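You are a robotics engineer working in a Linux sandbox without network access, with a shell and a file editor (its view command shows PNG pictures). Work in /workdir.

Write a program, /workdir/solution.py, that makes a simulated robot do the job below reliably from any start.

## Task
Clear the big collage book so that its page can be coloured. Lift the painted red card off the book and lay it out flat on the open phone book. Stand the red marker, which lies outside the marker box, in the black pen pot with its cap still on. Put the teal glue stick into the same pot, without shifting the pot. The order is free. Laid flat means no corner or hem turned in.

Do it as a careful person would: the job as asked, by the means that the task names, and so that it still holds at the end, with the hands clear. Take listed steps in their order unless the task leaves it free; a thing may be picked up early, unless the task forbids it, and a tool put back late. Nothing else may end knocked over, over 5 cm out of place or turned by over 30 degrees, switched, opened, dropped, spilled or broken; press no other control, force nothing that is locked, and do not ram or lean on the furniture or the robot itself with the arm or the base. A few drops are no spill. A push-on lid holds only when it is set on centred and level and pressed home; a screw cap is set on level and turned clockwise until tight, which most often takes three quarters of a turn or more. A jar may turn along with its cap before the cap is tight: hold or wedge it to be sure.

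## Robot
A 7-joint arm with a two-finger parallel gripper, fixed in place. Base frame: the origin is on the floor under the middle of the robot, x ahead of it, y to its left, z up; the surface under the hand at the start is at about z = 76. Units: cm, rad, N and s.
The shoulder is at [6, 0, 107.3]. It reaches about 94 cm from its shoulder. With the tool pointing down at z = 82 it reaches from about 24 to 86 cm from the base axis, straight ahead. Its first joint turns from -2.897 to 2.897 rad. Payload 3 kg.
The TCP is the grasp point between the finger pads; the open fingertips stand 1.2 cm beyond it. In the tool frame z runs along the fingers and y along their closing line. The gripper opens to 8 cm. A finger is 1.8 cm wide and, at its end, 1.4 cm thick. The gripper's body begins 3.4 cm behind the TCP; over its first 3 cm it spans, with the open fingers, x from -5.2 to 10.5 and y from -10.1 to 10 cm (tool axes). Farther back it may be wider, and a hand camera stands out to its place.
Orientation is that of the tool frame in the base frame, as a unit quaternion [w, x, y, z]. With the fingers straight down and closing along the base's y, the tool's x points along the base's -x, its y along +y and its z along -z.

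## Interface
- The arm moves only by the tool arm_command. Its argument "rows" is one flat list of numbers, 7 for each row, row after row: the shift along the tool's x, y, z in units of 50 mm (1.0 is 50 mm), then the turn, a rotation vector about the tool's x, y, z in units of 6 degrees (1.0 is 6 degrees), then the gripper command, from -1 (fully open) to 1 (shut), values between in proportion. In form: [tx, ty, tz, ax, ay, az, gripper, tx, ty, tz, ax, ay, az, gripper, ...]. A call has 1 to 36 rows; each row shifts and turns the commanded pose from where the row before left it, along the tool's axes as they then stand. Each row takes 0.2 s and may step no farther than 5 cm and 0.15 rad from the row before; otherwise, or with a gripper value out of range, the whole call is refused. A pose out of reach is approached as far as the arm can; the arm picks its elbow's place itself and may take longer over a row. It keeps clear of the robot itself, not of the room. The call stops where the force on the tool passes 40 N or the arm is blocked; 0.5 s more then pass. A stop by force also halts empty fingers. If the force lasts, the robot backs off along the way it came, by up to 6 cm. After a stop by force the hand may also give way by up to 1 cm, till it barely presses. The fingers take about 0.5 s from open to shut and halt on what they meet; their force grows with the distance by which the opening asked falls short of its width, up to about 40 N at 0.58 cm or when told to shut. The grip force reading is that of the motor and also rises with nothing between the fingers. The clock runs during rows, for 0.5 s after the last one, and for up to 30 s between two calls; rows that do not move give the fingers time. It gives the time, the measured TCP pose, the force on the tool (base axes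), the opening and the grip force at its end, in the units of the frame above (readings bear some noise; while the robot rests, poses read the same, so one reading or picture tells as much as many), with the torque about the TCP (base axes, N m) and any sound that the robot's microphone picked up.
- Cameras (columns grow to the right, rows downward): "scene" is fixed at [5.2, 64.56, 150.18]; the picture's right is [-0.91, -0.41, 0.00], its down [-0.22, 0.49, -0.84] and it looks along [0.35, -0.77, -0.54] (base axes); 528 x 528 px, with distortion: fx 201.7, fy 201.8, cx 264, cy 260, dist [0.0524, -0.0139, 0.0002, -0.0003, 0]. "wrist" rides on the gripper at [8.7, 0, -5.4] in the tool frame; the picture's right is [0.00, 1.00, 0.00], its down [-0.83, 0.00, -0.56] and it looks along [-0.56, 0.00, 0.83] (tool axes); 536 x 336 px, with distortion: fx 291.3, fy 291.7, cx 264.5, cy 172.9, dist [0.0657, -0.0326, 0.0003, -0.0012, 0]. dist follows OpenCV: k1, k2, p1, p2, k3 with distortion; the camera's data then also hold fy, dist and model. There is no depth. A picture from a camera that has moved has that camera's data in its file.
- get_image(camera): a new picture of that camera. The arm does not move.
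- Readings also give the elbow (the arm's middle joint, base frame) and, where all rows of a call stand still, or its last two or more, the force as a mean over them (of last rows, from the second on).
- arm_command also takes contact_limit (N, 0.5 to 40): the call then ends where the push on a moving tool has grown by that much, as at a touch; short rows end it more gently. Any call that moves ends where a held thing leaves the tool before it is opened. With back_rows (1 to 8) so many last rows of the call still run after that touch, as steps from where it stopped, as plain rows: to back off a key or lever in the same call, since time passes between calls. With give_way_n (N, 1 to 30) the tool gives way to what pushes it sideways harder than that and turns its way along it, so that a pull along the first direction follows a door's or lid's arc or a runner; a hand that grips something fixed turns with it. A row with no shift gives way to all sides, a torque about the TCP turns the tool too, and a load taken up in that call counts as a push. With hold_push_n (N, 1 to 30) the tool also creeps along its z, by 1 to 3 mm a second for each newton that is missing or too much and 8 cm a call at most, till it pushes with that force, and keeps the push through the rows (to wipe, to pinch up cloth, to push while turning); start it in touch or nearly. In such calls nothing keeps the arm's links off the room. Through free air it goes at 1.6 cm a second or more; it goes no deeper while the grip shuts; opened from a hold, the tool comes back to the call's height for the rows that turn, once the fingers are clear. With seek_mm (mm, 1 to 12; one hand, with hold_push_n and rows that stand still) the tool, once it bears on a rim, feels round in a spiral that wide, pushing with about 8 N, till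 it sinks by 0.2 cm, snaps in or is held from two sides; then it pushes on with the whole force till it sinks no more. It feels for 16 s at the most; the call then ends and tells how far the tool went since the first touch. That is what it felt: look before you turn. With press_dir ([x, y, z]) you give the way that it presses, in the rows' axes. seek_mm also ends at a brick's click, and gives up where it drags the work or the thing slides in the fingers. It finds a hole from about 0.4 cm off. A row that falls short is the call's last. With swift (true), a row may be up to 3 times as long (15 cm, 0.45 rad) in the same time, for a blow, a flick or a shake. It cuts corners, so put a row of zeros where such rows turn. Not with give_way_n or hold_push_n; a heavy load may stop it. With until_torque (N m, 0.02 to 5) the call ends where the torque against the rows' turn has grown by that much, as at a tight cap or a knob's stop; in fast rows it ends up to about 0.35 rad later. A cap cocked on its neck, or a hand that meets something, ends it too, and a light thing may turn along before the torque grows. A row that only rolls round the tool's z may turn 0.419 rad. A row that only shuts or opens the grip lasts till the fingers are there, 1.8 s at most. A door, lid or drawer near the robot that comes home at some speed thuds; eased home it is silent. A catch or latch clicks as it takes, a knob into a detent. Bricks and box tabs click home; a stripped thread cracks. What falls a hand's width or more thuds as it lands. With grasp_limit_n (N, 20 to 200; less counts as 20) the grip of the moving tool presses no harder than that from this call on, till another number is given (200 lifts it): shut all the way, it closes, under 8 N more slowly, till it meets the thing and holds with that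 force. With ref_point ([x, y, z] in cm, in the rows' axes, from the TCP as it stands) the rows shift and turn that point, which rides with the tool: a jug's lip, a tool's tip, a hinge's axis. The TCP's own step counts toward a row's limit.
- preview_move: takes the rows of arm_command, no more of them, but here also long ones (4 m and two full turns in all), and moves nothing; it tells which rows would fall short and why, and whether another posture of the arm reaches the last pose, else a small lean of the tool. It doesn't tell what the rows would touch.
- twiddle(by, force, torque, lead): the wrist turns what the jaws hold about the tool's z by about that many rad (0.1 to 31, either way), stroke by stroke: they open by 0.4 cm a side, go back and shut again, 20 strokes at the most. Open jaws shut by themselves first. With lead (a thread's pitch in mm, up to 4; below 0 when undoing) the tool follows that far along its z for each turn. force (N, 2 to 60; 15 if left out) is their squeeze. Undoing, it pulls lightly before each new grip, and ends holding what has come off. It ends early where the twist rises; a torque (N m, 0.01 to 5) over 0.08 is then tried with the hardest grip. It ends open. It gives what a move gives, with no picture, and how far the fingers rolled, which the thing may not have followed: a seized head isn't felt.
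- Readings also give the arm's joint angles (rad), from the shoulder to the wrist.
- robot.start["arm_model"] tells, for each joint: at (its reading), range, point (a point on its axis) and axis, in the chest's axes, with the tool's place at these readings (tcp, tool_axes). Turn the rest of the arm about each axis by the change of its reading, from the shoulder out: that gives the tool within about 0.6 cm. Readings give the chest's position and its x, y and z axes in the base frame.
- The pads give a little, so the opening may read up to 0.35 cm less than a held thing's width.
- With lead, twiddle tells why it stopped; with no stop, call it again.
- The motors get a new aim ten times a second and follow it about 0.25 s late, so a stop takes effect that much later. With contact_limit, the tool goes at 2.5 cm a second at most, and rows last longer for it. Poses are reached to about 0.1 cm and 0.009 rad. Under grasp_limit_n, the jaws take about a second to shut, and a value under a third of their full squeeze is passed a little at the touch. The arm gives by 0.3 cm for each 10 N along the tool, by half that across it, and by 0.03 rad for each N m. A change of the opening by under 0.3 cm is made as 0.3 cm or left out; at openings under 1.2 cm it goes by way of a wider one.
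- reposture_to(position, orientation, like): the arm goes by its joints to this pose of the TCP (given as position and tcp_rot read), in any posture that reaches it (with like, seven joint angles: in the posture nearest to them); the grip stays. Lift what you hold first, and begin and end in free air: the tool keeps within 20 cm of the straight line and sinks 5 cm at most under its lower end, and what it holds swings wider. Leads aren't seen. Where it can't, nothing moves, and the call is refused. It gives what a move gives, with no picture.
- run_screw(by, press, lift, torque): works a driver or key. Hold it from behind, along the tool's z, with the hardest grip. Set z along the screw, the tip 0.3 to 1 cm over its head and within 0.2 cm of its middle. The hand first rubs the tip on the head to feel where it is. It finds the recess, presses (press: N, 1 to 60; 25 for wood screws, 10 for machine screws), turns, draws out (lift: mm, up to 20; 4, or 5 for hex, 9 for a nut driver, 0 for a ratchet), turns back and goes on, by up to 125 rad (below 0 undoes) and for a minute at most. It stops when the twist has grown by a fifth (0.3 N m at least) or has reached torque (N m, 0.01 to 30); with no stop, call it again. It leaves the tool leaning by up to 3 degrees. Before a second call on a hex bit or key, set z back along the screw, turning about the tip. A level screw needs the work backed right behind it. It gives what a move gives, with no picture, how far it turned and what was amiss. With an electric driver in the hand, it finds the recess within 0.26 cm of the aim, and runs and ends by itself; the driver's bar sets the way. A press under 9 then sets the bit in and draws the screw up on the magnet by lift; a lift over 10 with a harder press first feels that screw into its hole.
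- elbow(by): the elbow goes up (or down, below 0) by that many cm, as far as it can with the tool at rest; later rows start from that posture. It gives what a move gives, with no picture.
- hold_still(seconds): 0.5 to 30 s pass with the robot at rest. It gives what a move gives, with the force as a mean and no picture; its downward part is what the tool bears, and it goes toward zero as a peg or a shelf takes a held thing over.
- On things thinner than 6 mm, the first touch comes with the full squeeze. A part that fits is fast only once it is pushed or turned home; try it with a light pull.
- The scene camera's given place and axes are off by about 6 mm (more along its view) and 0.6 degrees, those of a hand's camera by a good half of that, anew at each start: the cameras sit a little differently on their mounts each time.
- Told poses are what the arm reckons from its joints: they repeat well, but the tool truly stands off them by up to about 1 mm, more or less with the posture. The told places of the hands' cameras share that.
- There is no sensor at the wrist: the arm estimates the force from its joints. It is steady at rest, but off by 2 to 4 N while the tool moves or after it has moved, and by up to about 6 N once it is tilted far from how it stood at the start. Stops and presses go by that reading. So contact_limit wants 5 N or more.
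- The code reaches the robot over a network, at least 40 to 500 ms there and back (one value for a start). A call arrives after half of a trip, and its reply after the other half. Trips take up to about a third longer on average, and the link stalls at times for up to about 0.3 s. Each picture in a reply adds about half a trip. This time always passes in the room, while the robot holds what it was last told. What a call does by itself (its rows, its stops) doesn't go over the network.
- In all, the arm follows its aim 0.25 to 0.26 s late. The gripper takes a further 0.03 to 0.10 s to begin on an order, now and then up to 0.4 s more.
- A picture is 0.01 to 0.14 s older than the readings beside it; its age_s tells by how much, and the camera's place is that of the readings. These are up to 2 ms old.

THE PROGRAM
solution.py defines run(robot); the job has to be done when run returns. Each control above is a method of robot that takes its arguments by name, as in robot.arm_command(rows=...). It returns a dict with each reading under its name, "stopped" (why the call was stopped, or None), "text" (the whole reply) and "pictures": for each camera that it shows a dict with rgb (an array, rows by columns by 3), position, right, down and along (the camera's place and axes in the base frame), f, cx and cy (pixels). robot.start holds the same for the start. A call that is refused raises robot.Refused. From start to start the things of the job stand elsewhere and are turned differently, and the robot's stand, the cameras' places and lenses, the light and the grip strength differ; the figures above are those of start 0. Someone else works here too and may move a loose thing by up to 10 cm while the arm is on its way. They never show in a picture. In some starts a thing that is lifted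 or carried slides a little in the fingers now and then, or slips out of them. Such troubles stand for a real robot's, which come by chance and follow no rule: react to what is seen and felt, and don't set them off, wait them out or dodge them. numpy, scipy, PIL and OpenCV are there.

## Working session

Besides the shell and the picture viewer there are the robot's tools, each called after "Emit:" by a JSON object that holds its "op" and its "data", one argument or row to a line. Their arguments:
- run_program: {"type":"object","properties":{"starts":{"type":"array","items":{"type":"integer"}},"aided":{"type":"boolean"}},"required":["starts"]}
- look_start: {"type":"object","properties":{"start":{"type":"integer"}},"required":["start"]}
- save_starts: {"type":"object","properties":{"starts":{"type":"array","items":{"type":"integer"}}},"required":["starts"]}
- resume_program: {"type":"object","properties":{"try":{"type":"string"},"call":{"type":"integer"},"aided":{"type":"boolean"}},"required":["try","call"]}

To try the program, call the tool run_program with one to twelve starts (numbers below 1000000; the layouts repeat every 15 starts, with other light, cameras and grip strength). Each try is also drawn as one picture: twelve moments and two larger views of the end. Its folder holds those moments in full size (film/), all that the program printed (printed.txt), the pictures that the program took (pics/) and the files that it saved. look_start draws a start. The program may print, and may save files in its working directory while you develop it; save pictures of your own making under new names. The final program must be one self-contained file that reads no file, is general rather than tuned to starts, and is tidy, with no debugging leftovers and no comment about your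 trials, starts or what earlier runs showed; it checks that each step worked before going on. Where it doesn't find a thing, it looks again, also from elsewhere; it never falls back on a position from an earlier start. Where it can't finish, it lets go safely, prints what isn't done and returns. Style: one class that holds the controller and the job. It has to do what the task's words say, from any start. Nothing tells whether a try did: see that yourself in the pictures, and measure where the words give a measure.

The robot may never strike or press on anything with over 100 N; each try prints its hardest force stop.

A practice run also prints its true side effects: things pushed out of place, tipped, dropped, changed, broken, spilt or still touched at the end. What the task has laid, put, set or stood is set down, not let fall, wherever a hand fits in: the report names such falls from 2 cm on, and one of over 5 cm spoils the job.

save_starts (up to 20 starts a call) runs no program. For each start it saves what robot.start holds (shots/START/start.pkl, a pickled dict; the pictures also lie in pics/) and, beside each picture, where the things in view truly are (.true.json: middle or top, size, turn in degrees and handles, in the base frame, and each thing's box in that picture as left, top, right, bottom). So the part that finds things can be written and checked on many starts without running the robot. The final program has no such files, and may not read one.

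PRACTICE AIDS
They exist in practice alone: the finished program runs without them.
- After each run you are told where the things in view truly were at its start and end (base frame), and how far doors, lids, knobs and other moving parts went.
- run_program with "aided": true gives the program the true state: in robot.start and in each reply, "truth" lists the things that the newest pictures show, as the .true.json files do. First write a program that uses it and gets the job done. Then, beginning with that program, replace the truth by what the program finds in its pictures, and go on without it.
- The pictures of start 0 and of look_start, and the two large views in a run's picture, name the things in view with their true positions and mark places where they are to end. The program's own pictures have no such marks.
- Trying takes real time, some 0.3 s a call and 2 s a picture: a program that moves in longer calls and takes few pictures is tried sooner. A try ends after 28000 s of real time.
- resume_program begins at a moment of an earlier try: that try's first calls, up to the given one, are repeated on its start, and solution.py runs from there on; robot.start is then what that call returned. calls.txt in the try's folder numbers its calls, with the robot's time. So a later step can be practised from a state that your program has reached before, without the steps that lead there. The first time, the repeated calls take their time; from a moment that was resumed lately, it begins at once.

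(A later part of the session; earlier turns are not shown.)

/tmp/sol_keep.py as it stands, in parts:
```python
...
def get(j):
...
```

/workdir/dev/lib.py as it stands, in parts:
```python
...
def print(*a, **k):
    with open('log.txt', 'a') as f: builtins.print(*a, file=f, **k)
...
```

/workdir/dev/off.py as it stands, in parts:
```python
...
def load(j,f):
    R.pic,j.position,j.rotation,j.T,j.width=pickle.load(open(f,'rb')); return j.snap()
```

View /workdir/dev/m.png

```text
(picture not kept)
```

```bash
cd /workdir && sed -n 1,420p solution.py
```

```text
"""Clears the collage book: the card onto the phone book, glue stick and marker into the pot.

Lengths are in cm and angles in degrees, unless they are joint angles. Places are in the base frame.
"""
import itertools

import cv2
import numpy as np
from scipy.spatial.transform import Rotation

DESK = 76.0
DESK_COLOUR = np.array([40.5, 41.0, 47.5])
TRAVEL = DESK + 30.0
UP = np.array([0.0, 0.0, 1.0])

# The hand, in the tool frame. A block is its span in x, y and z.
OPEN = 8.0
TIP = 1.23
CAMERA = np.array([8.7, 0.0, -5.4])
SIGHT = 24.0
HALF_TURN = np.diag([-1.0, -1.0, 1.0])
BODY_BLOCKS = [((-2.5, 2.5), (-9.4, 9.4), (-5.0, -3.55)), ((-2.5, 2.5), (-10.4, 10.4), (-12.5, -5.0)),
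               ((-5.2, -2.5), (-2.0, 2.0), (-9.0, -4.7)), ((7.3, 9.0), (-2.2, 2.2), (-9.0, -4.2)),
               ((9.0, 11.0), (-2.2, 2.2), (-9.0, -5.6)), ((2.5, 11.7), (-2.2, 2.2), (-12.0, -7.0)),
               ((-2.0, 2.0), (-10.0, 10.0), (-16.0, -12.5)), ((-4.5, 4.5), (-4.5, 4.5), (-20.0, -12.0))]
FOREARM_ROOM = 8.0

# Places to look from when a thing is sought: (distance from the base, bearing).
SURVEY = [(68, 25), (42, 30), (45, 58), (68, -2), (68, 52), (42, -5), (78, 15), (45, 85), (60, -35)]


def turn(axis, degrees):
    return Rotation.from_euler(axis, degrees, degrees=True).as_matrix()


def toward(heading):
    """The level unit vector of a heading."""
    return np.array([np.cos(np.radians(heading)), np.sin(np.radians(heading)), 0.0])


def heading_of(vector):
    return float(np.degrees(np.arctan2(vector[1], vector[0])))


def wrapped(degrees):
    return (degrees + 180) % 360 - 180


def ramp(values, zero, one):
    return np.clip((values - zero) / (one - zero), 0, 1)


def tool(heading, pitch=0.0, roll=0.0):
    """Fingers down with the camera behind them; pitch swings them toward the heading."""
    return turn("z", heading) @ np.diag([-1.0, 1.0, -1.0]) @ turn("y", -pitch) @ turn("x", roll)


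def both_sides(tint, start, end, inner, outer, weight=1.0):
    return [(tint, start, end, inner, outer, weight), (tint, start, end, -outer, -inner, weight)]


# How things look from above. A patch is (tint, from and to along the thing, from and to on its
# left, weight). The patches lie "height" over what the thing rests on, are looked at from
# "distance", and have to fit at "least" so well; a fit above "hint" is worth a closer look.
LOOKS = {
    "card": dict(height=0.05, distance=33, hint=0.57, least=0.72, patches=[
        ("red", -9.5, -0.8, -6.6, 6.6, 3), ("red", 0.8, 7.0, -6.6, -1.5, 2),
        ("not red", 1.6, 6.2, -0.4, 3.4, 2),
        ("red", -10.0, -9.4, -5.0, 7.0, 1), ("not red", -10.6, -10.0, -7.0, 7.0, 1),
        ("not red", 10.0, 10.6, -7.0, 7.0, 1),
        *both_sides("red", -10.0, 7.0, 6.5, 7.1), *both_sides("not red", -10.0, 7.0, 7.1, 7.7)]),
    "collage book": dict(height=2.15, distance=34, hint=0.7, least=0.82, patches=[
        ("green", -2.5, -0.8, -11.0, 11.0, 2), ("green", -0.8, 0.0, -11.0, 11.0, 1),
        ("not green", 0.0, 0.8, -11.0, 11.0, 2), ("not pale", 1.0, 8.0, -10.0, 5.0, 2),
        ("not dark", 1.0, 8.0, -10.0, 5.0, 1), ("not green", 1.0, 8.0, -11.7, -10.7, 1),
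        ("green", 1.0, 8.0, -12.4, -11.9, 1)]),
    "phone book": dict(height=1.0, distance=40, hint=0.62, least=0.75, patches=[
        ("pale", -9.8, 9.8, -13.4, 13.4, 5),
        ("pale", -10.4, -9.6, -13.4, 13.4, 1), ("not pale", -11.2, -10.4, -13.4, 13.4, 1),
        ("pale", 9.6, 10.4, -13.4, 13.4, 1), ("not pale", 10.4, 11.2, -13.4, 13.4, 1),
        *both_sides("pale", -9.8, 9.8, 13.35, 14.15), *both_sides("not pale", -9.8, 9.8, 14.15, 14.95),
        *both_sides("green", -9.8, 9.8, 15.2, 16.4)]),
    "glue stick": dict(height=1.15, distance=25, hint=0.48, least=0.6, patches=[
        ("red", -4.3, -3.3, -0.8, 0.8, 2), ("teal", -2.4, 1.7, -0.9, 0.9, 4),
        ("pale", 1.8, 4.2, -0.8, 0.8, 2), *both_sides("not teal", -2.4, 1.7, 0.9, 1.5, 0.5)]),
    "marker": dict(height=0.9, distance=28, hint=0.7, least=0.78, patches=[
        ("red", 6.1, 6.9, -0.6, 0.6, 2), ("red", -2.7, -2.0, -0.6, 0.6, 2),
        ("red or pale", -2.7, 6.9, -0.8, 0.8, 3), ("black", -6.6, -2.9, -0.6, 0.6, 3),
        ("not red", 7.0, 7.7, -0.6, 0.6, 1), *both_sides("not black", -6.6, -2.9, 1.1, 1.9),
        *both_sides("not red", -2.7, 6.9, 1.1, 1.9),
        *both_sides("not red or pale", -2.7, 6.9, 0.9, 1.5)]),
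    "pot": dict(height=0.4, distance=32, hint=0.3, least=0.38),
}

# What the hand has to keep clear of: (from and to along the thing, from and to on its left, top).
# The collage book is measured from the middle of its page's near edge. Its other half bears the
# marker box, whose lid reaches over the hinge.
BLOCKS = {
    "collage book": [(-0.2, 30.0, -12.0, 6.3, 2.15), (-0.6, 20.0, 6.3, 26.5, 4.4),
                     (-0.6, 30.0, 6.3, 36.0, 2.15)],
    "phone book": [(-10.4, 10.4, -14.2, 14.2, 1.0), (-10.4, -8.3, -14.2, 14.2, 1.7)],
    "glue stick": [(-4.4, 4.4, -1.0, 1.0, 2.3)],
    "marker": [(-6.9, 6.9, -0.8, 0.8, 1.9)],
}
BOOKS = ("collage book", "phone book")
PAGE = DESK + 2.15
PHONE_PAGE = DESK + 1.0
PHONE_PAGE_SIZE, SPINE_WIDTH = np.array([18.6, 27.8]), 2.0
CARD_SIZE = np.array([20.0, 14.2])
OVERHANG = 3.6
POT_RADIUS, POT_WALL, POT_HEIGHT, POT_FLOOR = 4.0, 0.4, 9.8, 0.4
HOVER = POT_HEIGHT + 2.0

# A stick's heading points to the end that is to go down. A grip is (place along the stick,
# 1 if that end goes down and -1 if the other does, how much it is shunned).
STICKS = {
    "glue stick": dict(radius=1.0, half=4.35, lean=42, grips=[(-2.3, 1, 0), (2.7, -1, 30)]),
    "marker": dict(radius=0.75, half=6.9, lean=35,
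                   grips=[(-3.8, 1, 0), (-4.6, 1, 2), (-5.4, 1, 4), (-1.2, 1, 22), (5.0, -1, 55)]),
}
# A stick is neither pushed nor laid nearer than this to the robot, as the desk's edge is on that side.
NEAREST = 33.0


class Job:
    """The arm's controller, what it sees, and the job."""

    def __init__(self, robot):
        self.robot = robot
        self.note(robot.start)
        self.aim = self.position, self.rotation
        self.opening = OPEN
        self.model = {key: np.array(value, float) for key, value in robot.start["arm_model"].items()}
        self.chest = np.array(robot.start["chest position"], float)
        self.body = np.vstack([self.skin(block, 0.6) for block in BODY_BLOCKS])
        self.camera_error = np.zeros(3)
        self.gains = self.white_balance(robot.start["pictures"]["wrist"]["rgb"])
        self.picture = None
        self.glimpses = {}
        self.places = {}
        self.doubted = np.zeros(3)
        self.failed_grasps = []
        self.held = None

    # ---------------------------------------------------------------- the arm

    def note(self, reply):
        w, x, y, z = reply["tcp_rot"]
        self.position = np.array(reply["position"], float)
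        self.rotation = Rotation.from_quat([x, y, z, w]).as_matrix()
        self.width = reply["gripper_width"]
        self.joints = np.array(reply["joint angles"], float)

    def follow(self, poses, step=4.0, swing=0.14, **options):
        """Goes through poses (place, rotation, opening) and tells whether it got to the last."""
        rows, aims = [], []
        place, rotation = self.aim
        for goal, goal_rotation, opening in poses:
            spin = Rotation.from_matrix(rotation.T @ goal_rotation).as_rotvec()
            shift = goal - place
            count = int(max(np.linalg.norm(shift) / step, np.linalg.norm(spin) / swing)) + 1
            for _ in range(count):
                rows.append([*(rotation.T @ shift / count / 5), *(np.degrees(spin) / count / 6),
                             1 - opening / 4])
                place = place + shift / count
                rotation = rotation @ Rotation.from_rotvec(spin / count).as_matrix()
                aims.append((place, rotation))
            self.opening = opening
        for first in range(0, len(rows), 36):
            batch = rows[first:first + 36]
            reply = self.robot.arm_command(rows=np.ravel(batch).tolist(), **options)
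            self.note(reply)
            self.aim = aims[first + len(batch) - 1]
            arrived = not reply["stopped"] and self.is_at(*self.aim)
            if not arrived or "hold_push_n" in options:
                self.aim = self.position, self.rotation
            if not arrived:
                return False
        return True

    def is_at(self, place, rotation):
        askew = Rotation.from_matrix(self.rotation.T @ rotation).magnitude()
        return np.linalg.norm(self.position - place) < 0.8 and askew < 0.06

    def move(self, place, rotation=None, **options):
        rotation = self.aim[1] if rotation is None else rotation
        return self.follow([(np.array(place, float), rotation, self.opening)], **options)

    def shift(self, by, **options):
        return self.move(self.aim[0] + by, **options)

    def set_jaws(self, opening, rows=3):
        """Opens or shuts the jaws evenly over so many rows."""
        start = self.width if opening > self.width else opening
        stages = np.linspace(start, opening, rows + 1)[1:]
        return self.follow([(*self.aim, stage) for stage in stages])

    def touch_down(self, lowest):
        """Sinks slowly to that height at most, and tells whether it met something."""
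        return not self.move([*self.aim[0][:2], lowest], step=0.1, contact_limit=5)

    def rise(self):
        if self.aim[0][2] < TRAVEL - 1:
            self.move([*self.aim[0][:2], TRAVEL])

    def reposture(self, place, rotation, posture):
        """Goes to a pose by the joints, and tells whether the robot found a way."""
        x, y, z, w = Rotation.from_matrix(rotation).as_quat().tolist()
        try:
            self.note(self.robot.reposture_to(position=place.tolist(), orientation=[w, x, y, z],
                                              like=posture.tolist()))
        except self.robot.Refused:
            return False
        self.aim = self.position, self.rotation
        return True

    def travel(self, place, rotation, posture):
        """Goes to a pose from above, with the arm near the given posture."""
        self.rise()
        for height in TRAVEL - np.arange(0, 10, 3):
            above = np.array([*place[:2], max(place[2], height)])
            if self.posture(above, rotation)[1] > 0.05:
                break
        if not self.reposture(above, rotation, posture):
            bearing = heading_of(self.position + place)
            easy = toward(bearing) * 55 + UP * TRAVEL, tool(bearing)
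            self.move(easy[0])
            self.reposture(*easy, self.posture(*easy)[0])
            if not self.reposture(above, rotation, posture):
                self.move(above, rotation)
        return self.is_at(above, rotation) and self.move(place, rotation)

    def forward(self, angles):
        """For each set of joint angles: the joints' places and axes, the TCP and its rotation."""
        rotation = np.tile(np.eye(3), (len(angles), 1, 1))
        origin = np.tile(self.chest, (len(angles), 1))
        places, axes = [], []
        for joint, (point, axis) in enumerate(zip(self.model["point"], self.model["axis"])):
            places.append(origin + rotation @ point)
            axes.append(rotation @ axis)
            change = angles[:, joint] - self.model["at"][joint]
            rotation = rotation @ Rotation.from_rotvec(np.outer(change, axis)).as_matrix()
            origin = places[-1] - rotation @ point
        return (np.stack(places, 1), np.stack(axes, 1), origin + rotation @ self.model["tcp"],
                rotation @ self.model["tool_axes"].T)

    def posture(self, place, rotation):
        """The joint angles for a pose that keep farthest from the limits, and how far that is."""
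        low, high = self.model["range"].T.copy()
        low[3], low[5] = 0.7, 0.0
        low[2], high[2] = -1.2, 1.2
        bearing = np.radians(heading_of(place))
        angles = np.array([[bearing, 0.3, 0.0, 2.0, forearm, 1.0, wrist]
                           for forearm in (-1.6, 0.0, 1.6) for wrist in (-2.4, -0.8, 0.8)])
        for tries_left in range(50, 0, -1):
            places, axes, tcp, reached = self.forward(angles)
            spin = Rotation.from_matrix(rotation @ reached.transpose(0, 2, 1)).as_rotvec()
            error = np.hstack([(place - tcp) / 30, spin])[..., None]
            motion = np.concatenate([np.cross(axes, tcp[:, None] - places) / 30, axes], 2)
            jacobian = motion.transpose(0, 2, 1)
            inverse = motion @ np.linalg.inv(jacobian @ motion + 1e-4 * np.eye(6))
            inward = np.exp(np.minimum(low - angles, 0) / 0.2) - np.exp(np.minimum(angles - high, 0) / 0.2)
            inward[:, 2] -= 0.2 * angles[:, 2]
            inward = inward[..., None] * (0.5 if tries_left > 6 else 0.0)
            change = (inward + inverse @ (error - jacobian @ inward))[..., 0]
            angles += change * (0.3 / np.maximum(np.abs(change).max(1, keepdims=True), 0.3))
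        spare = np.minimum(angles - low, high - angles).min(1)
        spare[np.abs(error).max((1, 2)) > 5e-3] = -1.0
        best = np.argmax(np.minimum(spare, 0.5) - 0.01 * np.abs(angles - self.joints).sum(1))
        return angles[best], spare[best]

    # ---------------------------------------------------------------- room for the hand

    @staticmethod
    def skin(block, spacing):
        """Points on the faces of a block."""
        lines = [np.linspace(low, high, int((high - low) / spacing) + 2) for low, high in block]
        points = np.stack(np.meshgrid(*lines), -1).reshape(-1, 3)
        return points[(points[..., None] == np.array(block)).any((1, 2))]

    @staticmethod
    def fingers(opening):
        """Points on the fingers, which grow thicker behind their pads."""
        x, across, z = Job.skin(((-0.95, 0.95), (0.0, 1.0), (-3.55, TIP)), 0.25).T
        y = opening / 2 + across * np.clip(1.4 - 0.65 * (z + 0.1), 1.4, 2.8)
        return np.vstack([np.stack([x, y, z], 1), np.stack([x, -y, z], 1)])

    def local(self, name, points):
        """Points in the frame of a thing: along it, to its left, and over what it rests on."""
        place, heading = self.places[name]
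        return (points - place + UP * LOOKS[name]["height"]) @ turn("z", heading)

    def ground(self, points):
        """The height of what lies under a point, or under each of many."""
        height = 0.0 * points[..., 0]
        for name in set(BOOKS) & set(self.places):
            u, v, _ = self.local(name, points).T
            for u0, u1, v0, v1, top in BLOCKS[name]:
                height = np.maximum(height, top * ((u0 < u) & (u < u1) & (v0 < v) & (v < v1)))
        return DESK + height

    def room(self, points, names):
        """The least distance between points and the named things, as far as they are known."""
        gaps = [np.inf]
        for name in set(names) & set(self.places) - {"card"}:
            u, v, height = self.local(name, points).T
            if name == "pot":
                aside = np.abs(np.hypot(u, v) - POT_RADIUS + POT_WALL / 2) - POT_WALL / 2
                gaps.append(np.hypot(np.maximum(aside, 0), np.maximum(height - POT_HEIGHT, 0)).min())
                continue
            for u0, u1, v0, v1, top in BLOCKS[name]:
                beyond = [u - np.clip(u, u0, u1), v - np.clip(v, v0, v1), np.maximum(height - top, 0)]
                gaps.append(np.linalg.norm(beyond, axis=0).min())
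        return min(gaps)

    def body_room(self, place, rotation, names):
        points = place + self.body @ rotation.T
        return min(self.room(points, names), points[:, 2].min() - DESK)

    def safe_posture(self, place, rotation, spare=0.2):
        """A posture for a pose in which the forearm and wrist are clear of things, or None."""
        posture, left = self.posture(place, rotation)
        joints = self.forward(posture[None])[0][0]
        forearm = np.linspace(joints[3], joints[4], 12)
        clear = min(self.room(forearm, self.places), forearm[:, 2].min() - DESK) > FOREARM_ROOM
        return posture if clear and left > spare else None

    # ---------------------------------------------------------------- the camera

    def look(self, target, distance, heading=None, aside=0.0):
        """A picture of a place, taken from above or, if that is far out, from nearer the robot."""
        bearing = heading_of(target)
        slant = np.clip(np.hypot(*target[:2]) + 0.6 * distance - 82, 0.0, 26.0) * 1.5
        ray = toward(bearing) * np.sin(np.radians(slant)) - UP * np.cos(np.radians(slant))
        lean = Rotation.from_rotvec(toward(bearing - 90) * np.radians(slant)).as_matrix()
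        wanted = bearing if heading is None else heading
        for way in (wanted, wanted - 180, bearing, bearing + 60, bearing - 60):
            rotation = lean @ tool(way, -SIGHT)
            place = target - ray * distance - rotation @ CAMERA + rotation[:, 1] * aside
            posture, spare = self.posture(place, rotation)
            if spare < 0.1:
                continue
            near = np.abs(posture - self.joints).max() < 1.2
            if not (near and self.aim[0][2] > DESK + 16 and self.move(place, rotation)):
                self.travel(place, rotation, posture)
            break
        return self.snap()

    @staticmethod
    def white_balance(rgb):
        """Gains that give the dark desk, which fills much of the first picture, its own colour."""
        pixels = cv2.blur(rgb, (7, 7)).reshape(-1, 3) + 1.0
        hues = pixels / pixels.mean(1, keepdims=True)
        hue = np.median(hues[pixels.mean(1) <= np.percentile(pixels.mean(1), 40)], 0)
        unlike = np.linalg.norm(hues - hue, axis=1)
        desk = np.median(pixels[unlike <= np.percentile(unlike, 25)], 0) - 1
        gains = DESK_COLOUR / np.maximum(desk, 1)
        return np.float32(np.clip(gains / gains[1], 0.8, 1.25) * np.clip(gains[1], 0.6, 1.6))

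    def snap(self):
        """A picture of the hand's camera, with how much each pixel is like each tint."""
        picture = dict(self.robot.get_image(camera="wrist")["pictures"]["wrist"])
        logs = np.log(cv2.GaussianBlur(picture["rgb"] * self.gains, (0, 0), 0.6) + 6)
        r, g, b = cv2.split(logs)
        light, warm, blue = (r + g + b) / 3, r - g, b - (r + g) / 2
        around = cv2.medianBlur(np.uint8(light * 40), 41) / np.float32(40)
        tints = {
            "red": ramp(warm + np.minimum(b - g, 0), 0.2, 0.5),
            "teal": ramp(warm, -0.25, -0.45) * ramp(b - g, -0.15, -0.05),
            "green": ramp(warm, -0.08, -0.17) * ramp(b - g, -0.05, -0.12) * ramp(b - g, -0.5, -0.4),
            "pale": (ramp(abs(warm - 0.06), 0.27, 0.15) * ramp(abs(blue + 0.1), 0.32, 0.18)
                     * ramp(light, 4.15, 4.5)),
            "dark": ramp(light, 4.5, 4.1) * ramp(warm, 0.6, 0.3),
            "black": ramp(around - light, 0.1, 0.35) * ramp(light, 4.4, 4.0) * ramp(warm, 0.4, 0.2)}
        tints["red or pale"] = np.minimum(tints["red"] + tints["pale"], 1)
        tints.update({"not " + name: 1 - tint for name, tint in list(tints.items())})
        rows, columns = np.indices(light.shape)
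        fingers = ((rows > picture["cy"] + 0.24 * picture["fy"])
                   & (abs(columns - picture["cx"]) > (self.width / 2 - 0.45) * picture["f"] / 9.3))
        picture["tints"] = {name: np.where(fingers, np.float32(np.nan), tint)
                            for name, tint in {**tints, "blue": blue}.items()}
        picture["logs"], picture["hand"] = logs, (self.position, self.rotation)
        return self.displaced(picture, self.camera_error)

    @staticmethod
    def displaced(picture, error):
        """The picture with its camera's place shifted to the right, down and along its view."""
        axes = [picture["right"], picture["down"], picture["along"]]
        return {**picture, "position": picture["position"] + np.dot(error, axes)}

    @staticmethod
    def pixels(picture, points):
        """The columns and rows at which points show in a picture."""
        axes = np.float32([picture["right"], picture["down"], picture["along"]])
        x, y, z = np.tensordot(axes, np.float32(points - picture["position"]), (1, -1))
        x, y = x / np.maximum(z, 1e-3), y / np.maximum(z, 1e-3)
        k1, k2, p1, p2, k3 = picture["dist"]
        rr = np.minimum(x * x + y * y, 2)
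        bulge = 1 + rr * (k1 + rr * (k2 + rr * k3))
        column = picture["f"] * (x * bulge + 2 * p1 * x * y + p2 * (rr + 2 * x * x)) + picture["cx"]
        row = picture["fy"] * (y * bulge + 2 * p2 * x * y + p1 * (rr + 2 * y * y)) + picture["cy"]
        return np.float32(column), np.float32(row)

    def top_view(self, picture, names, centre, heading, half, scale):
        """Tints on a level grid, NaN where unseen: rows run along the heading, columns to its left."""
        along, across = (np.arange(-count, count + 1)[:, None] * scale for count in half)
        grid = (centre + along * toward(heading))[:, None] + across * toward(heading + 90)
        columns, rows = self.pixels(picture, grid)
        return {name: cv2.remap(picture["tints"][name], columns, rows, cv2.INTER_LINEAR, borderValue=np.nan)
                for name in names}

    def match(self, picture, patches, centre, reach, scale, headings, unseen=0.3):
        """Where patches fit best within reach of a place: (fit from 0 to 1, place, heading)."""
        cells = np.round(np.array([patch[1:5] for patch in patches]) / scale).astype(int)
        steps = int(reach / scale)
        margin = np.abs(cells[:, :2]).max() + 1, np.abs(cells[:, 2:]).max() + 1
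        weights = sum(patch[5] for patch in patches)
        best = (0.0, centre, 0.0)
        for heading in headings:
            view = self.top_view(picture, {patch[0] for patch in patches}, centre, heading,
```

```bash
cd /workdir && sed -n 800,1131p solution.py
```

```text
                low = fingers[:, 2] + touch[2] < end[2] + 2 * STICKS[name]["radius"]
                touch = touch + UP * 0.4 - toward(inward) * (fingers[low] @ toward(inward)).max()
                path = [touch - toward(inward), touch, touch + stroke]
                if all(self.body_room(place, rotation, others) > 0.4
                       and self.room(place + fingers, others) > 0.15
                       for place in (path[0], *np.linspace(*path[1:], 4))):
                    posture = self.safe_posture(path[0], rotation, 0.12)
                    if posture is not None and self.posture(path[-1], rotation)[1] > 0.05:
                        return path, rotation, posture
        raise RuntimeError(f"there is no room to take the {name}")

    def nudge(self, name):
        """Pushes a stick out of a place where it cannot be taken."""
        (start, *path), rotation, posture = self.plan_nudge(name)
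        self.set_jaws(0)
        if self.travel(start + UP * 7, rotation, posture) and self.move(start + UP * 0.5, contact_limit=6):
            self.touch_down(start[2] - 0.8)
            lift = UP * (self.position[2] + 0.45 - start[2])
            self.follow([(place + lift, rotation, 0) for place in (start, *path)], step=0.3, contact_limit=6)
            self.shift(UP * 3 + (start - path[0]) / 2, step=1.0)
        self.let_go()

    def holds_stick(self, name):
        return abs(self.width - 2 * STICKS[name]["radius"] + 0.1) < 0.4

    def check_hold(self, name):
        """Ends the step if the stick is gone, and has it sought under the hand first."""
        if not self.holds_stick(name):
            self.glimpses[name] = 0.0, self.position, 0.0
            raise RuntimeError(f"the {name} slipped out of the fingers")

    def close_on(self, name, grasp, opening, posture):
        """Goes down round a stick and shuts the fingers; tells whether they hold it."""
        place, rotation = self.grasp_pose(name, *grasp)
        self.set_jaws(opening)
        if not self.travel(place + UP * 7, rotation, posture):
            return False
        if not self.confirm(name):
            raise RuntimeError(f"the {name} has been moved")
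        place, rotation = self.grasp_pose(name, *grasp)
        self.move(place + UP * 6, rotation)
        if not self.move(place + UP * 1.2, contact_limit=8):
            return False
        self.touch_down(place[2] - 0.6)
        # The force reading is rough in motion, so a touch that comes too soon is felt for once more.
        if self.position[2] > place[2] + 0.5:
            self.touch_down(place[2] - 0.6)
        self.move(self.position + UP * 0.15, rotation)
        self.set_jaws(0)
        return self.holds_stick(name)

    def pick_stick(self, name):
        """Takes a stick; returns a picture of it in the hand, its foot and its direction there."""
        stick = STICKS[name]
        for _ in range(4):
            self.find(name)
            plan = self.plan_grasp(name)
            if plan:
                break
            self.nudge(name)
        else:
            raise RuntimeError(f"the {name} does not come free")
        along, down, lean, skew = grasp = plan[0]
        planned = self.grasp_pose(name, *grasp)
        if not self.close_on(name, *plan):
            self.failed_grasps.append(planned)
            raise RuntimeError(f"the fingers did not get hold of the {name}")
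        place, rotation = self.grasp_pose(name, *grasp)
        self.held = name, lean
        centre, heading = self.places.pop(name)
        direction = toward(heading + skew) * down
        height = self.ground(centre) + stick["radius"] + min(self.position[2] - place[2], 0.3)
        foot = np.array([*place[:2], height]) + direction * (stick["half"] - along * down) - self.position
        taken = self.snap(), rotation.T @ foot * [1, 0, 1], rotation.T @ direction
        # The way up leads inward, so that a stick that falls stays within reach.
        inward = np.array([*place[:2] * min(68 / np.hypot(*place[:2]), 1), DESK + 17])
        if not (self.shift(UP * 4, step=1.0) and self.move(inward)):
            self.check_hold(name)
        self.rise()
        return taken

    @staticmethod
    def front(name, foot, direction):
        """Points on the side of a held stick that faces the camera."""
        side = np.array([0.0, 1.0, 0.0])
        angles = np.radians(np.arange(-50, 51, 12.5))[:, None]
        ring = np.cos(angles) * np.cross(side, direction) + np.sin(angles) * side
        axis = foot - np.arange(0.5, foot @ direction - 0.3, 0.07)[:, None] * direction
        return (axis[:, None] + ring * STICKS[name]["radius"]).reshape(-1, 3)

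    def print_at(self, picture, points, blur, depth):
        """The detail that a picture shows at rows of points in the tool frame, NaN where unseen."""
        detail = (cv2.GaussianBlur(picture["logs"], (0, 0), blur)
                  - cv2.GaussianBlur(picture["logs"], (0, 0), blur, sigmaY=depth))
        place, rotation = picture["hand"]
        columns, rows = self.pixels(picture, place + points @ rotation.T)
        return cv2.remap(detail, columns, rows, cv2.INTER_LINEAR, borderValue=(np.nan,) * 3)

    def fit_slip(self, picture, first, points, direction, start, blur, spans):
        """The slip (pivot, slide, sink) near a start that fits best: (fit, slip, rotation, shift)."""
        slips = start + list(itertools.product(*(np.linspace(*span) for span in spans)))
        pivots = turn("y", -slips[:, :1])
        shifts = slips[:, 1:] @ [direction, np.cross([0, 1, 0], direction)]
        then = self.print_at(first, points[None], blur, 14).ravel()
        now = self.print_at(picture, (points + shifts[:, None]) @ pivots.transpose(0, 2, 1), blur, 14)
        now = np.nan_to_num(now).reshape(len(slips), -1)
        fits = now @ then / (np.linalg.norm(now, axis=1) * np.linalg.norm(then) + 1e-6)
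        best = np.argmax(fits - 0.15 * slips[:, 2] ** 2)
        return fits[best], slips[best], pivots[best], shifts[best]

    def in_hand(self, name, picture, first, foot, direction):
        """The held stick's foot and direction, by where its print has gone since it was taken."""
        self.check_hold(name)
        points = self.front(name, foot, direction)
        points = points[np.isfinite(self.print_at(first, points[None], 1, 2)[0, :, 0])]
        views, unmoved = (picture, first, points, direction), np.zeros(3)
        rough = self.fit_slip(*views, unmoved, 4.0, [(-25, 70, 39), (-2, 2, 27), (-0.6, 0.6, 5)])[1]
        slipped, steady = (self.fit_slip(*views, start, 1.5, [(-4, 4, 9), (-0.2, 0.2, 11), (-0.3, 0.3, 9)])
                           for start in (rough, unmoved))
        # A pivot and a slide can cancel out in the picture, so a slip has to fit clearly better.
        fit, _, pivot, shift = slipped if slipped[0] > steady[0] + 0.03 else steady
        if fit < 0.4:
            raise RuntimeError(f"the {name} has twisted in the fingers")
        return pivot @ (foot + shift), pivot @ direction

    def behind_mesh(self, name, before, foot, direction):
        """Whether the pot's wire mesh has come in front of the held stick since a picture."""
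        points = self.front(name, foot, direction)
        points = points[None, points @ direction > 2.5]
        then, now = (self.print_at(picture, points, 2, 10).mean(2) for picture in (before, self.snap()))
        then, now = then[np.isfinite(then + now)], now[np.isfinite(then + now)]
        return np.median(np.abs(now - then * (then @ now) / (then @ then))) > 0.045

    def ways_in(self, name, foot, direction):
        """Poses at heading 0 with the foot low in the pot and the hand clear of it, with a cost."""
        radius = STICKS[name]["radius"]
        pot = self.places["pot"][0]
        upright = np.degrees(np.arctan2(direction[0], direction[2]))
        for tilt in (8, 13, 18, 23):
            rotation = tool(0, upright - tilt)
            shaft = np.outer(np.linspace(-0.3, -2 * STICKS[name]["half"], 25), rotation @ direction)
            hand = (np.vstack([self.fingers(2 * radius + 0.5), self.body]) - foot) @ rotation.T
            for ahead, aside in itertools.product(np.arange(-2.2, 1.0, 0.4), (-1.4, 0.0, 1.4)):
                for drop in np.arange(0.2, 4.1, 0.2):
                    low = pot + [ahead, aside, drop + radius * np.sin(np.radians(tilt))]
                    play = self.room(low + shaft, ["pot"]) - radius
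                    if play < 0.35:
                        break
                    room = self.room(low + hand, ["pot"])
                    if room > 0.4:
                        cost = drop + 2 * max(0.9 - play, 0) + max(1.0 - room, 0) / 2 + tilt / 40
                        yield cost, low - pot - rotation @ foot, rotation, low - pot + shaft
                        break

    def plan_release(self, name, foot, direction, inside, tried):
        """The best way into the pot, clear of what stands in it and round it, from a side not tried."""
        pot = self.places["pot"][0]
        headings = [way for way in range(0, 360, 15) if all(abs(wrapped(way - old)) > 35 for old in tried)]
        poses = []
        for cost, offset, rotation, shaft in self.ways_in(name, foot, direction):
            for heading in headings:
                spin, crowding = turn("z", heading), 0.0
                if inside is not None:
                    apart = (pot + shaft @ spin.T)[:, None] - inside
                    apart[..., 2] = np.maximum(apart[..., 2], 0)
                    gap = np.linalg.norm(apart, axis=2).min() - sum(s["radius"] for s in STICKS.values())
                    crowding = 3 * max(0.9 - gap, 0)
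                awkward = abs(abs(wrapped(heading - heading_of(pot))) - 70) / 300
                poses.append((cost + crowding + awkward, heading, pot + spin @ offset, spin @ rotation))
        refused = []
        for _, heading, place, rotation in sorted(poses, key=lambda pose: pose[0]):
            if refused.count(heading) < 4:
                if self.body_room(place, rotation, set(self.places) - {"pot"}) > 1.0:
                    posture = self.safe_posture(place, rotation, 0.25)
                    if posture is not None and self.posture(place + UP * HOVER, rotation)[1] > 0.2:
                        return heading, place, rotation, posture
                refused.append(heading)
        raise RuntimeError(f"there is no room to put the {name} into the pot")

    def enter_pot(self, name, taken, inside, tried):
        """Lowers the held stick into the pot and tells whether it is in there."""
        if tried:
            self.find("pot")
        foot, direction = self.in_hand(name, self.snap(), *taken)
        heading, place, rotation, posture = self.plan_release(name, foot, direction, inside, tried)
        if self.travel(place + UP * HOVER, rotation, posture):
            picture = self.snap()
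            if np.linalg.norm(self.in_hand(name, picture, *taken)[0] - foot) > 0.9:
                return False
            if self.move(place + UP * 5, contact_limit=6):
                self.move(place, step=0.3, contact_limit=6)
            if not self.holds_stick(name):
                return True
            if self.position[2] < place[2] + 1.5 and self.behind_mesh(name, picture, foot, direction):
                return True
        self.check_hold(name)
        tried.append(heading)
        self.rise()
        return False

    def pot_stick(self, name):
        self.find("pot")
        inside = self.glue_in_pot() if name == "marker" else None
        taken, tried = self.pick_stick(name), []
        if not any(self.ways_in(name, *taken[1:])):
            raise RuntimeError(f"the {name} is not held near enough to an end")
        if not any(self.enter_pot(name, taken, inside, tried) for _ in range(5)):
            raise RuntimeError(f"something is in the way of the {name}")
        self.set_jaws(2 * STICKS[name]["radius"] + 0.5, rows=4)
        self.shift(UP * 2.5, step=0.5)
        self.set_jaws(2 * STICKS[name]["radius"] + 2)
        self.shift(UP * 3 - self.rotation[:, 2] * 2, step=1.0)

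    def seen_in_pot(self, picture, tint, height, radius):
        """Where a tint shows inside the pot, taken to lie at that height over its floor."""
        centre, cells = self.places["pot"][0] + UP * height, int(radius / 0.1)
        view = self.top_view(picture, [tint], centre, 0, (cells, cells), 0.1)[tint]
        offsets = (np.argwhere(view > 0.5) - cells) * 0.1
        return centre + np.c_[offsets, np.zeros(len(offsets))][np.hypot(*offsets.T) < radius]

    def glue_in_pot(self):
        """Points along the glue stick as the last picture of the pot shows it in there, or None."""
        cap, body, knob = (self.seen_in_pot(self.picture, *part) for part in
                           (("pale", 1.5, 3.4), ("teal", 4.5, 3.4), ("red", 8.0, 3.7)))
        if len(body) + len(knob) < 80:
            return None
        parts = [np.median(part, 0) for part in (cap, body, knob) if len(part) > 30]
        floor = self.places["pot"][0][2]
        return np.linspace([*parts[0][:2], floor + 0.8], [*parts[-1][:2], floor + 8.0], 15)

    def side_views(self):
        """Pictures of the pot from one side and then from the other."""
        for aside in (13, -13):
            yield self.look(self.places["pot"][0], LOOKS["pot"]["distance"], aside=aside)

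    def glue_is_in(self):
        if "glue stick" in self.places:
            return False
        self.find("pot")
        return any(len(self.seen_in_pot(picture, "teal", 5.5, 3.4)) > 60
                   for picture in itertools.chain([self.picture], self.side_views()))

    def marker_is_in(self):
        """Whether two views agree on a red end that stands higher than the glue stick could."""
        if "marker" in self.places:
            return False
        pot, _ = self.find("pot")
        for side in self.side_views():
            for height in np.arange(12.5, 14.6, 0.5):
                reds = [self.top_view(picture, ["red"], pot + UP * height, 0, (60, 60), 0.1)["red"]
                        for picture in (self.picture, side)]
                if (np.minimum(*reds) > 0.5).sum() > 28:
                    return True
        return False

    # ---------------------------------------------------------------- the job

    def lay_aside(self, name, held_lean):
        """Lays the held stick down on a part of the desk that has room all round."""
        spots = [np.array([NEAREST + 6, y, DESK]) for y in range(-14, 47, 4)]
        spot = max(spots, key=lambda at: min(self.room(at[None], self.places), 12) - abs(at[1] - 28) / 100)
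        self.glimpses[name] = 0.0, spot, 0.0
        half = STICKS[name]["half"]
        for lean in (held_lean, -22 if held_lean >= 0 else 42):
            poses = [self.on_tips(spot, heading_of(spot) + way, lean) for way in (0, 180)]
            place, rotation = max(poses, key=lambda pose: self.posture(*pose)[1])
            self.travel(place + UP * (2 * half + 2), rotation, self.posture(place, rotation)[0])
            if not self.holds_stick(name):
                return
            self.move([*self.aim[0][:2], place[2] + 0.15], step=0.4, contact_limit=6)
            # A stick that meets the desk sooner has swung down: at this lean it would be left on its end.
            if self.position[2] < place[2] + 0.8 * half:
                return

    def let_go(self):
        """Lays down a stick that is still held, and takes the hand clear."""
        if self.opening == 0 and self.width > 0.6 and self.held:
            self.lay_aside(*self.held)
        if self.opening == 0:
            self.set_jaws(self.width + 2, rows=4)
        self.held = None
        self.rise()
        self.set_jaws(OPEN)

    def attempt(self, step, is_done):
        """Does a step until it is seen to be done or keeps failing; returns what went wrong, or None."""
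        troubles = []
        for _ in range(10):
            try:
                step()
                troubles.append("it did not come to lie where it should")
            except (RuntimeError, self.robot.Refused) as error:
                troubles.append(str(error))
            self.let_go()
            if self.is_seen(is_done):
                return None
            if troubles.count(troubles[-1]) == 5:
                break
        return troubles[-1]

    def is_seen(self, check):
        try:
            return check()
        except (RuntimeError, self.robot.Refused):
            return False

    def prepare(self):
        """Looks round, so that the things near the books are known before the hand goes down."""
        self.set_jaws(OPEN)
        for view in SURVEY[:3]:
            self.survey(*view)
        self.is_seen(self.calibrate_depth)
        self.is_seen(self.calibrate_across)
        self.is_seen(lambda: self.find("marker"))

    def work(self):
        self.prepare()
        card = self.attempt(self.move_card, self.card_is_laid)
        glue = self.attempt(lambda: self.pot_stick("glue stick"), self.glue_is_in)
        marker = self.attempt(lambda: self.pot_stick("marker"), self.marker_is_in)
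        if not card and not self.is_seen(self.card_is_laid):
            card = self.attempt(self.move_card, self.card_is_laid)
        self.rise()
        for trouble, failure in ((card, "the card is not laid out on the phone book"),
                                 (glue, "the glue stick is not in the pot"),
                                 (marker, "the marker is not in the pot")):
            if trouble:
                print(f"Not done: {failure}; {trouble}.")


def run(robot):
    Job(robot).work()
```

```bash
cd /workdir && ls runs/049_start177 runs/049_start177/film; sed -n 66,112p runs/049_start177/calls.txt; python - <<'E'
import json
for n in ('090','097','120','127'):
    d=json.load(open(f'runs/049_start177/pics/{n}_wrist.json')); print(n,d.get('position'),d.get('along'))
E
```

```text
runs/049_start177:
calls.txt
film
film.png
pics
printed.txt
solution.py

runs/049_start177/film:
00_0s.png
01_26s.png
02_49s.png
03_68s.png
04_85s.png
05_104s.png
06_121s.png
07_147s.png
08_173s.png
09_211s.png
10_248s.png
11_286s.png
66 135.7 s get_image
67 137.4 s arm_command
68 138.7 s arm_command
69 141.8 s reposture_to
70 143.7 s arm_command
71 143.8 s get_image
72 144.6 s arm_command
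73 147.1 s arm_command
74 150.1 s arm_command
75 150.9 s arm_command
76 152.2 s arm_command
77 152.3 s get_image
78 153.6 s arm_command
79 155.3 s arm_command
80 157.3 s arm_command
81 159.0 s arm_command
82 162.1 s reposture_to
83 163.1 s arm_command
84 163.1 s get_image
85 164.6 s arm_command
86 164.6 s get_image
87 166.6 s arm_command
88 166.7 s get_image
89 168.1 s arm_command
90 168.1 s get_image
91 170.6 s arm_command
92 170.6 s get_image
93 172.3 s arm_command
94 173.4 s arm_command
95 176.6 s reposture_to
96 178.5 s arm_command
97 178.5 s get_image
98 179.3 s arm_command
99 181.8 s arm_command
100 185.0 s arm_command
101 185.7 s arm_command
102 187.1 s arm_command
103 187.1 s get_image
104 188.7 s arm_command
105 190.6 s arm_command
106 192.0 s arm_command
107 192.0 s get_image
108 199.1 s reposture_to
109 200.2 s arm_command
110 200.3 s get_image
111 204.8 s arm_command
112 208.7 s arm_command
090 [88.93, 19.57, 94.32] [0.057, 0.1215, -0.991]
097 [88.72, 19.34, 87.66] [0.0621, 0.1202, -0.9908]
120 [88.58, 19.55, 94.12] [0.0668, 0.1185, -0.9907]
127 [88.37, 19.25, 87.66] [0.063, 0.1234, -0.9903]
```

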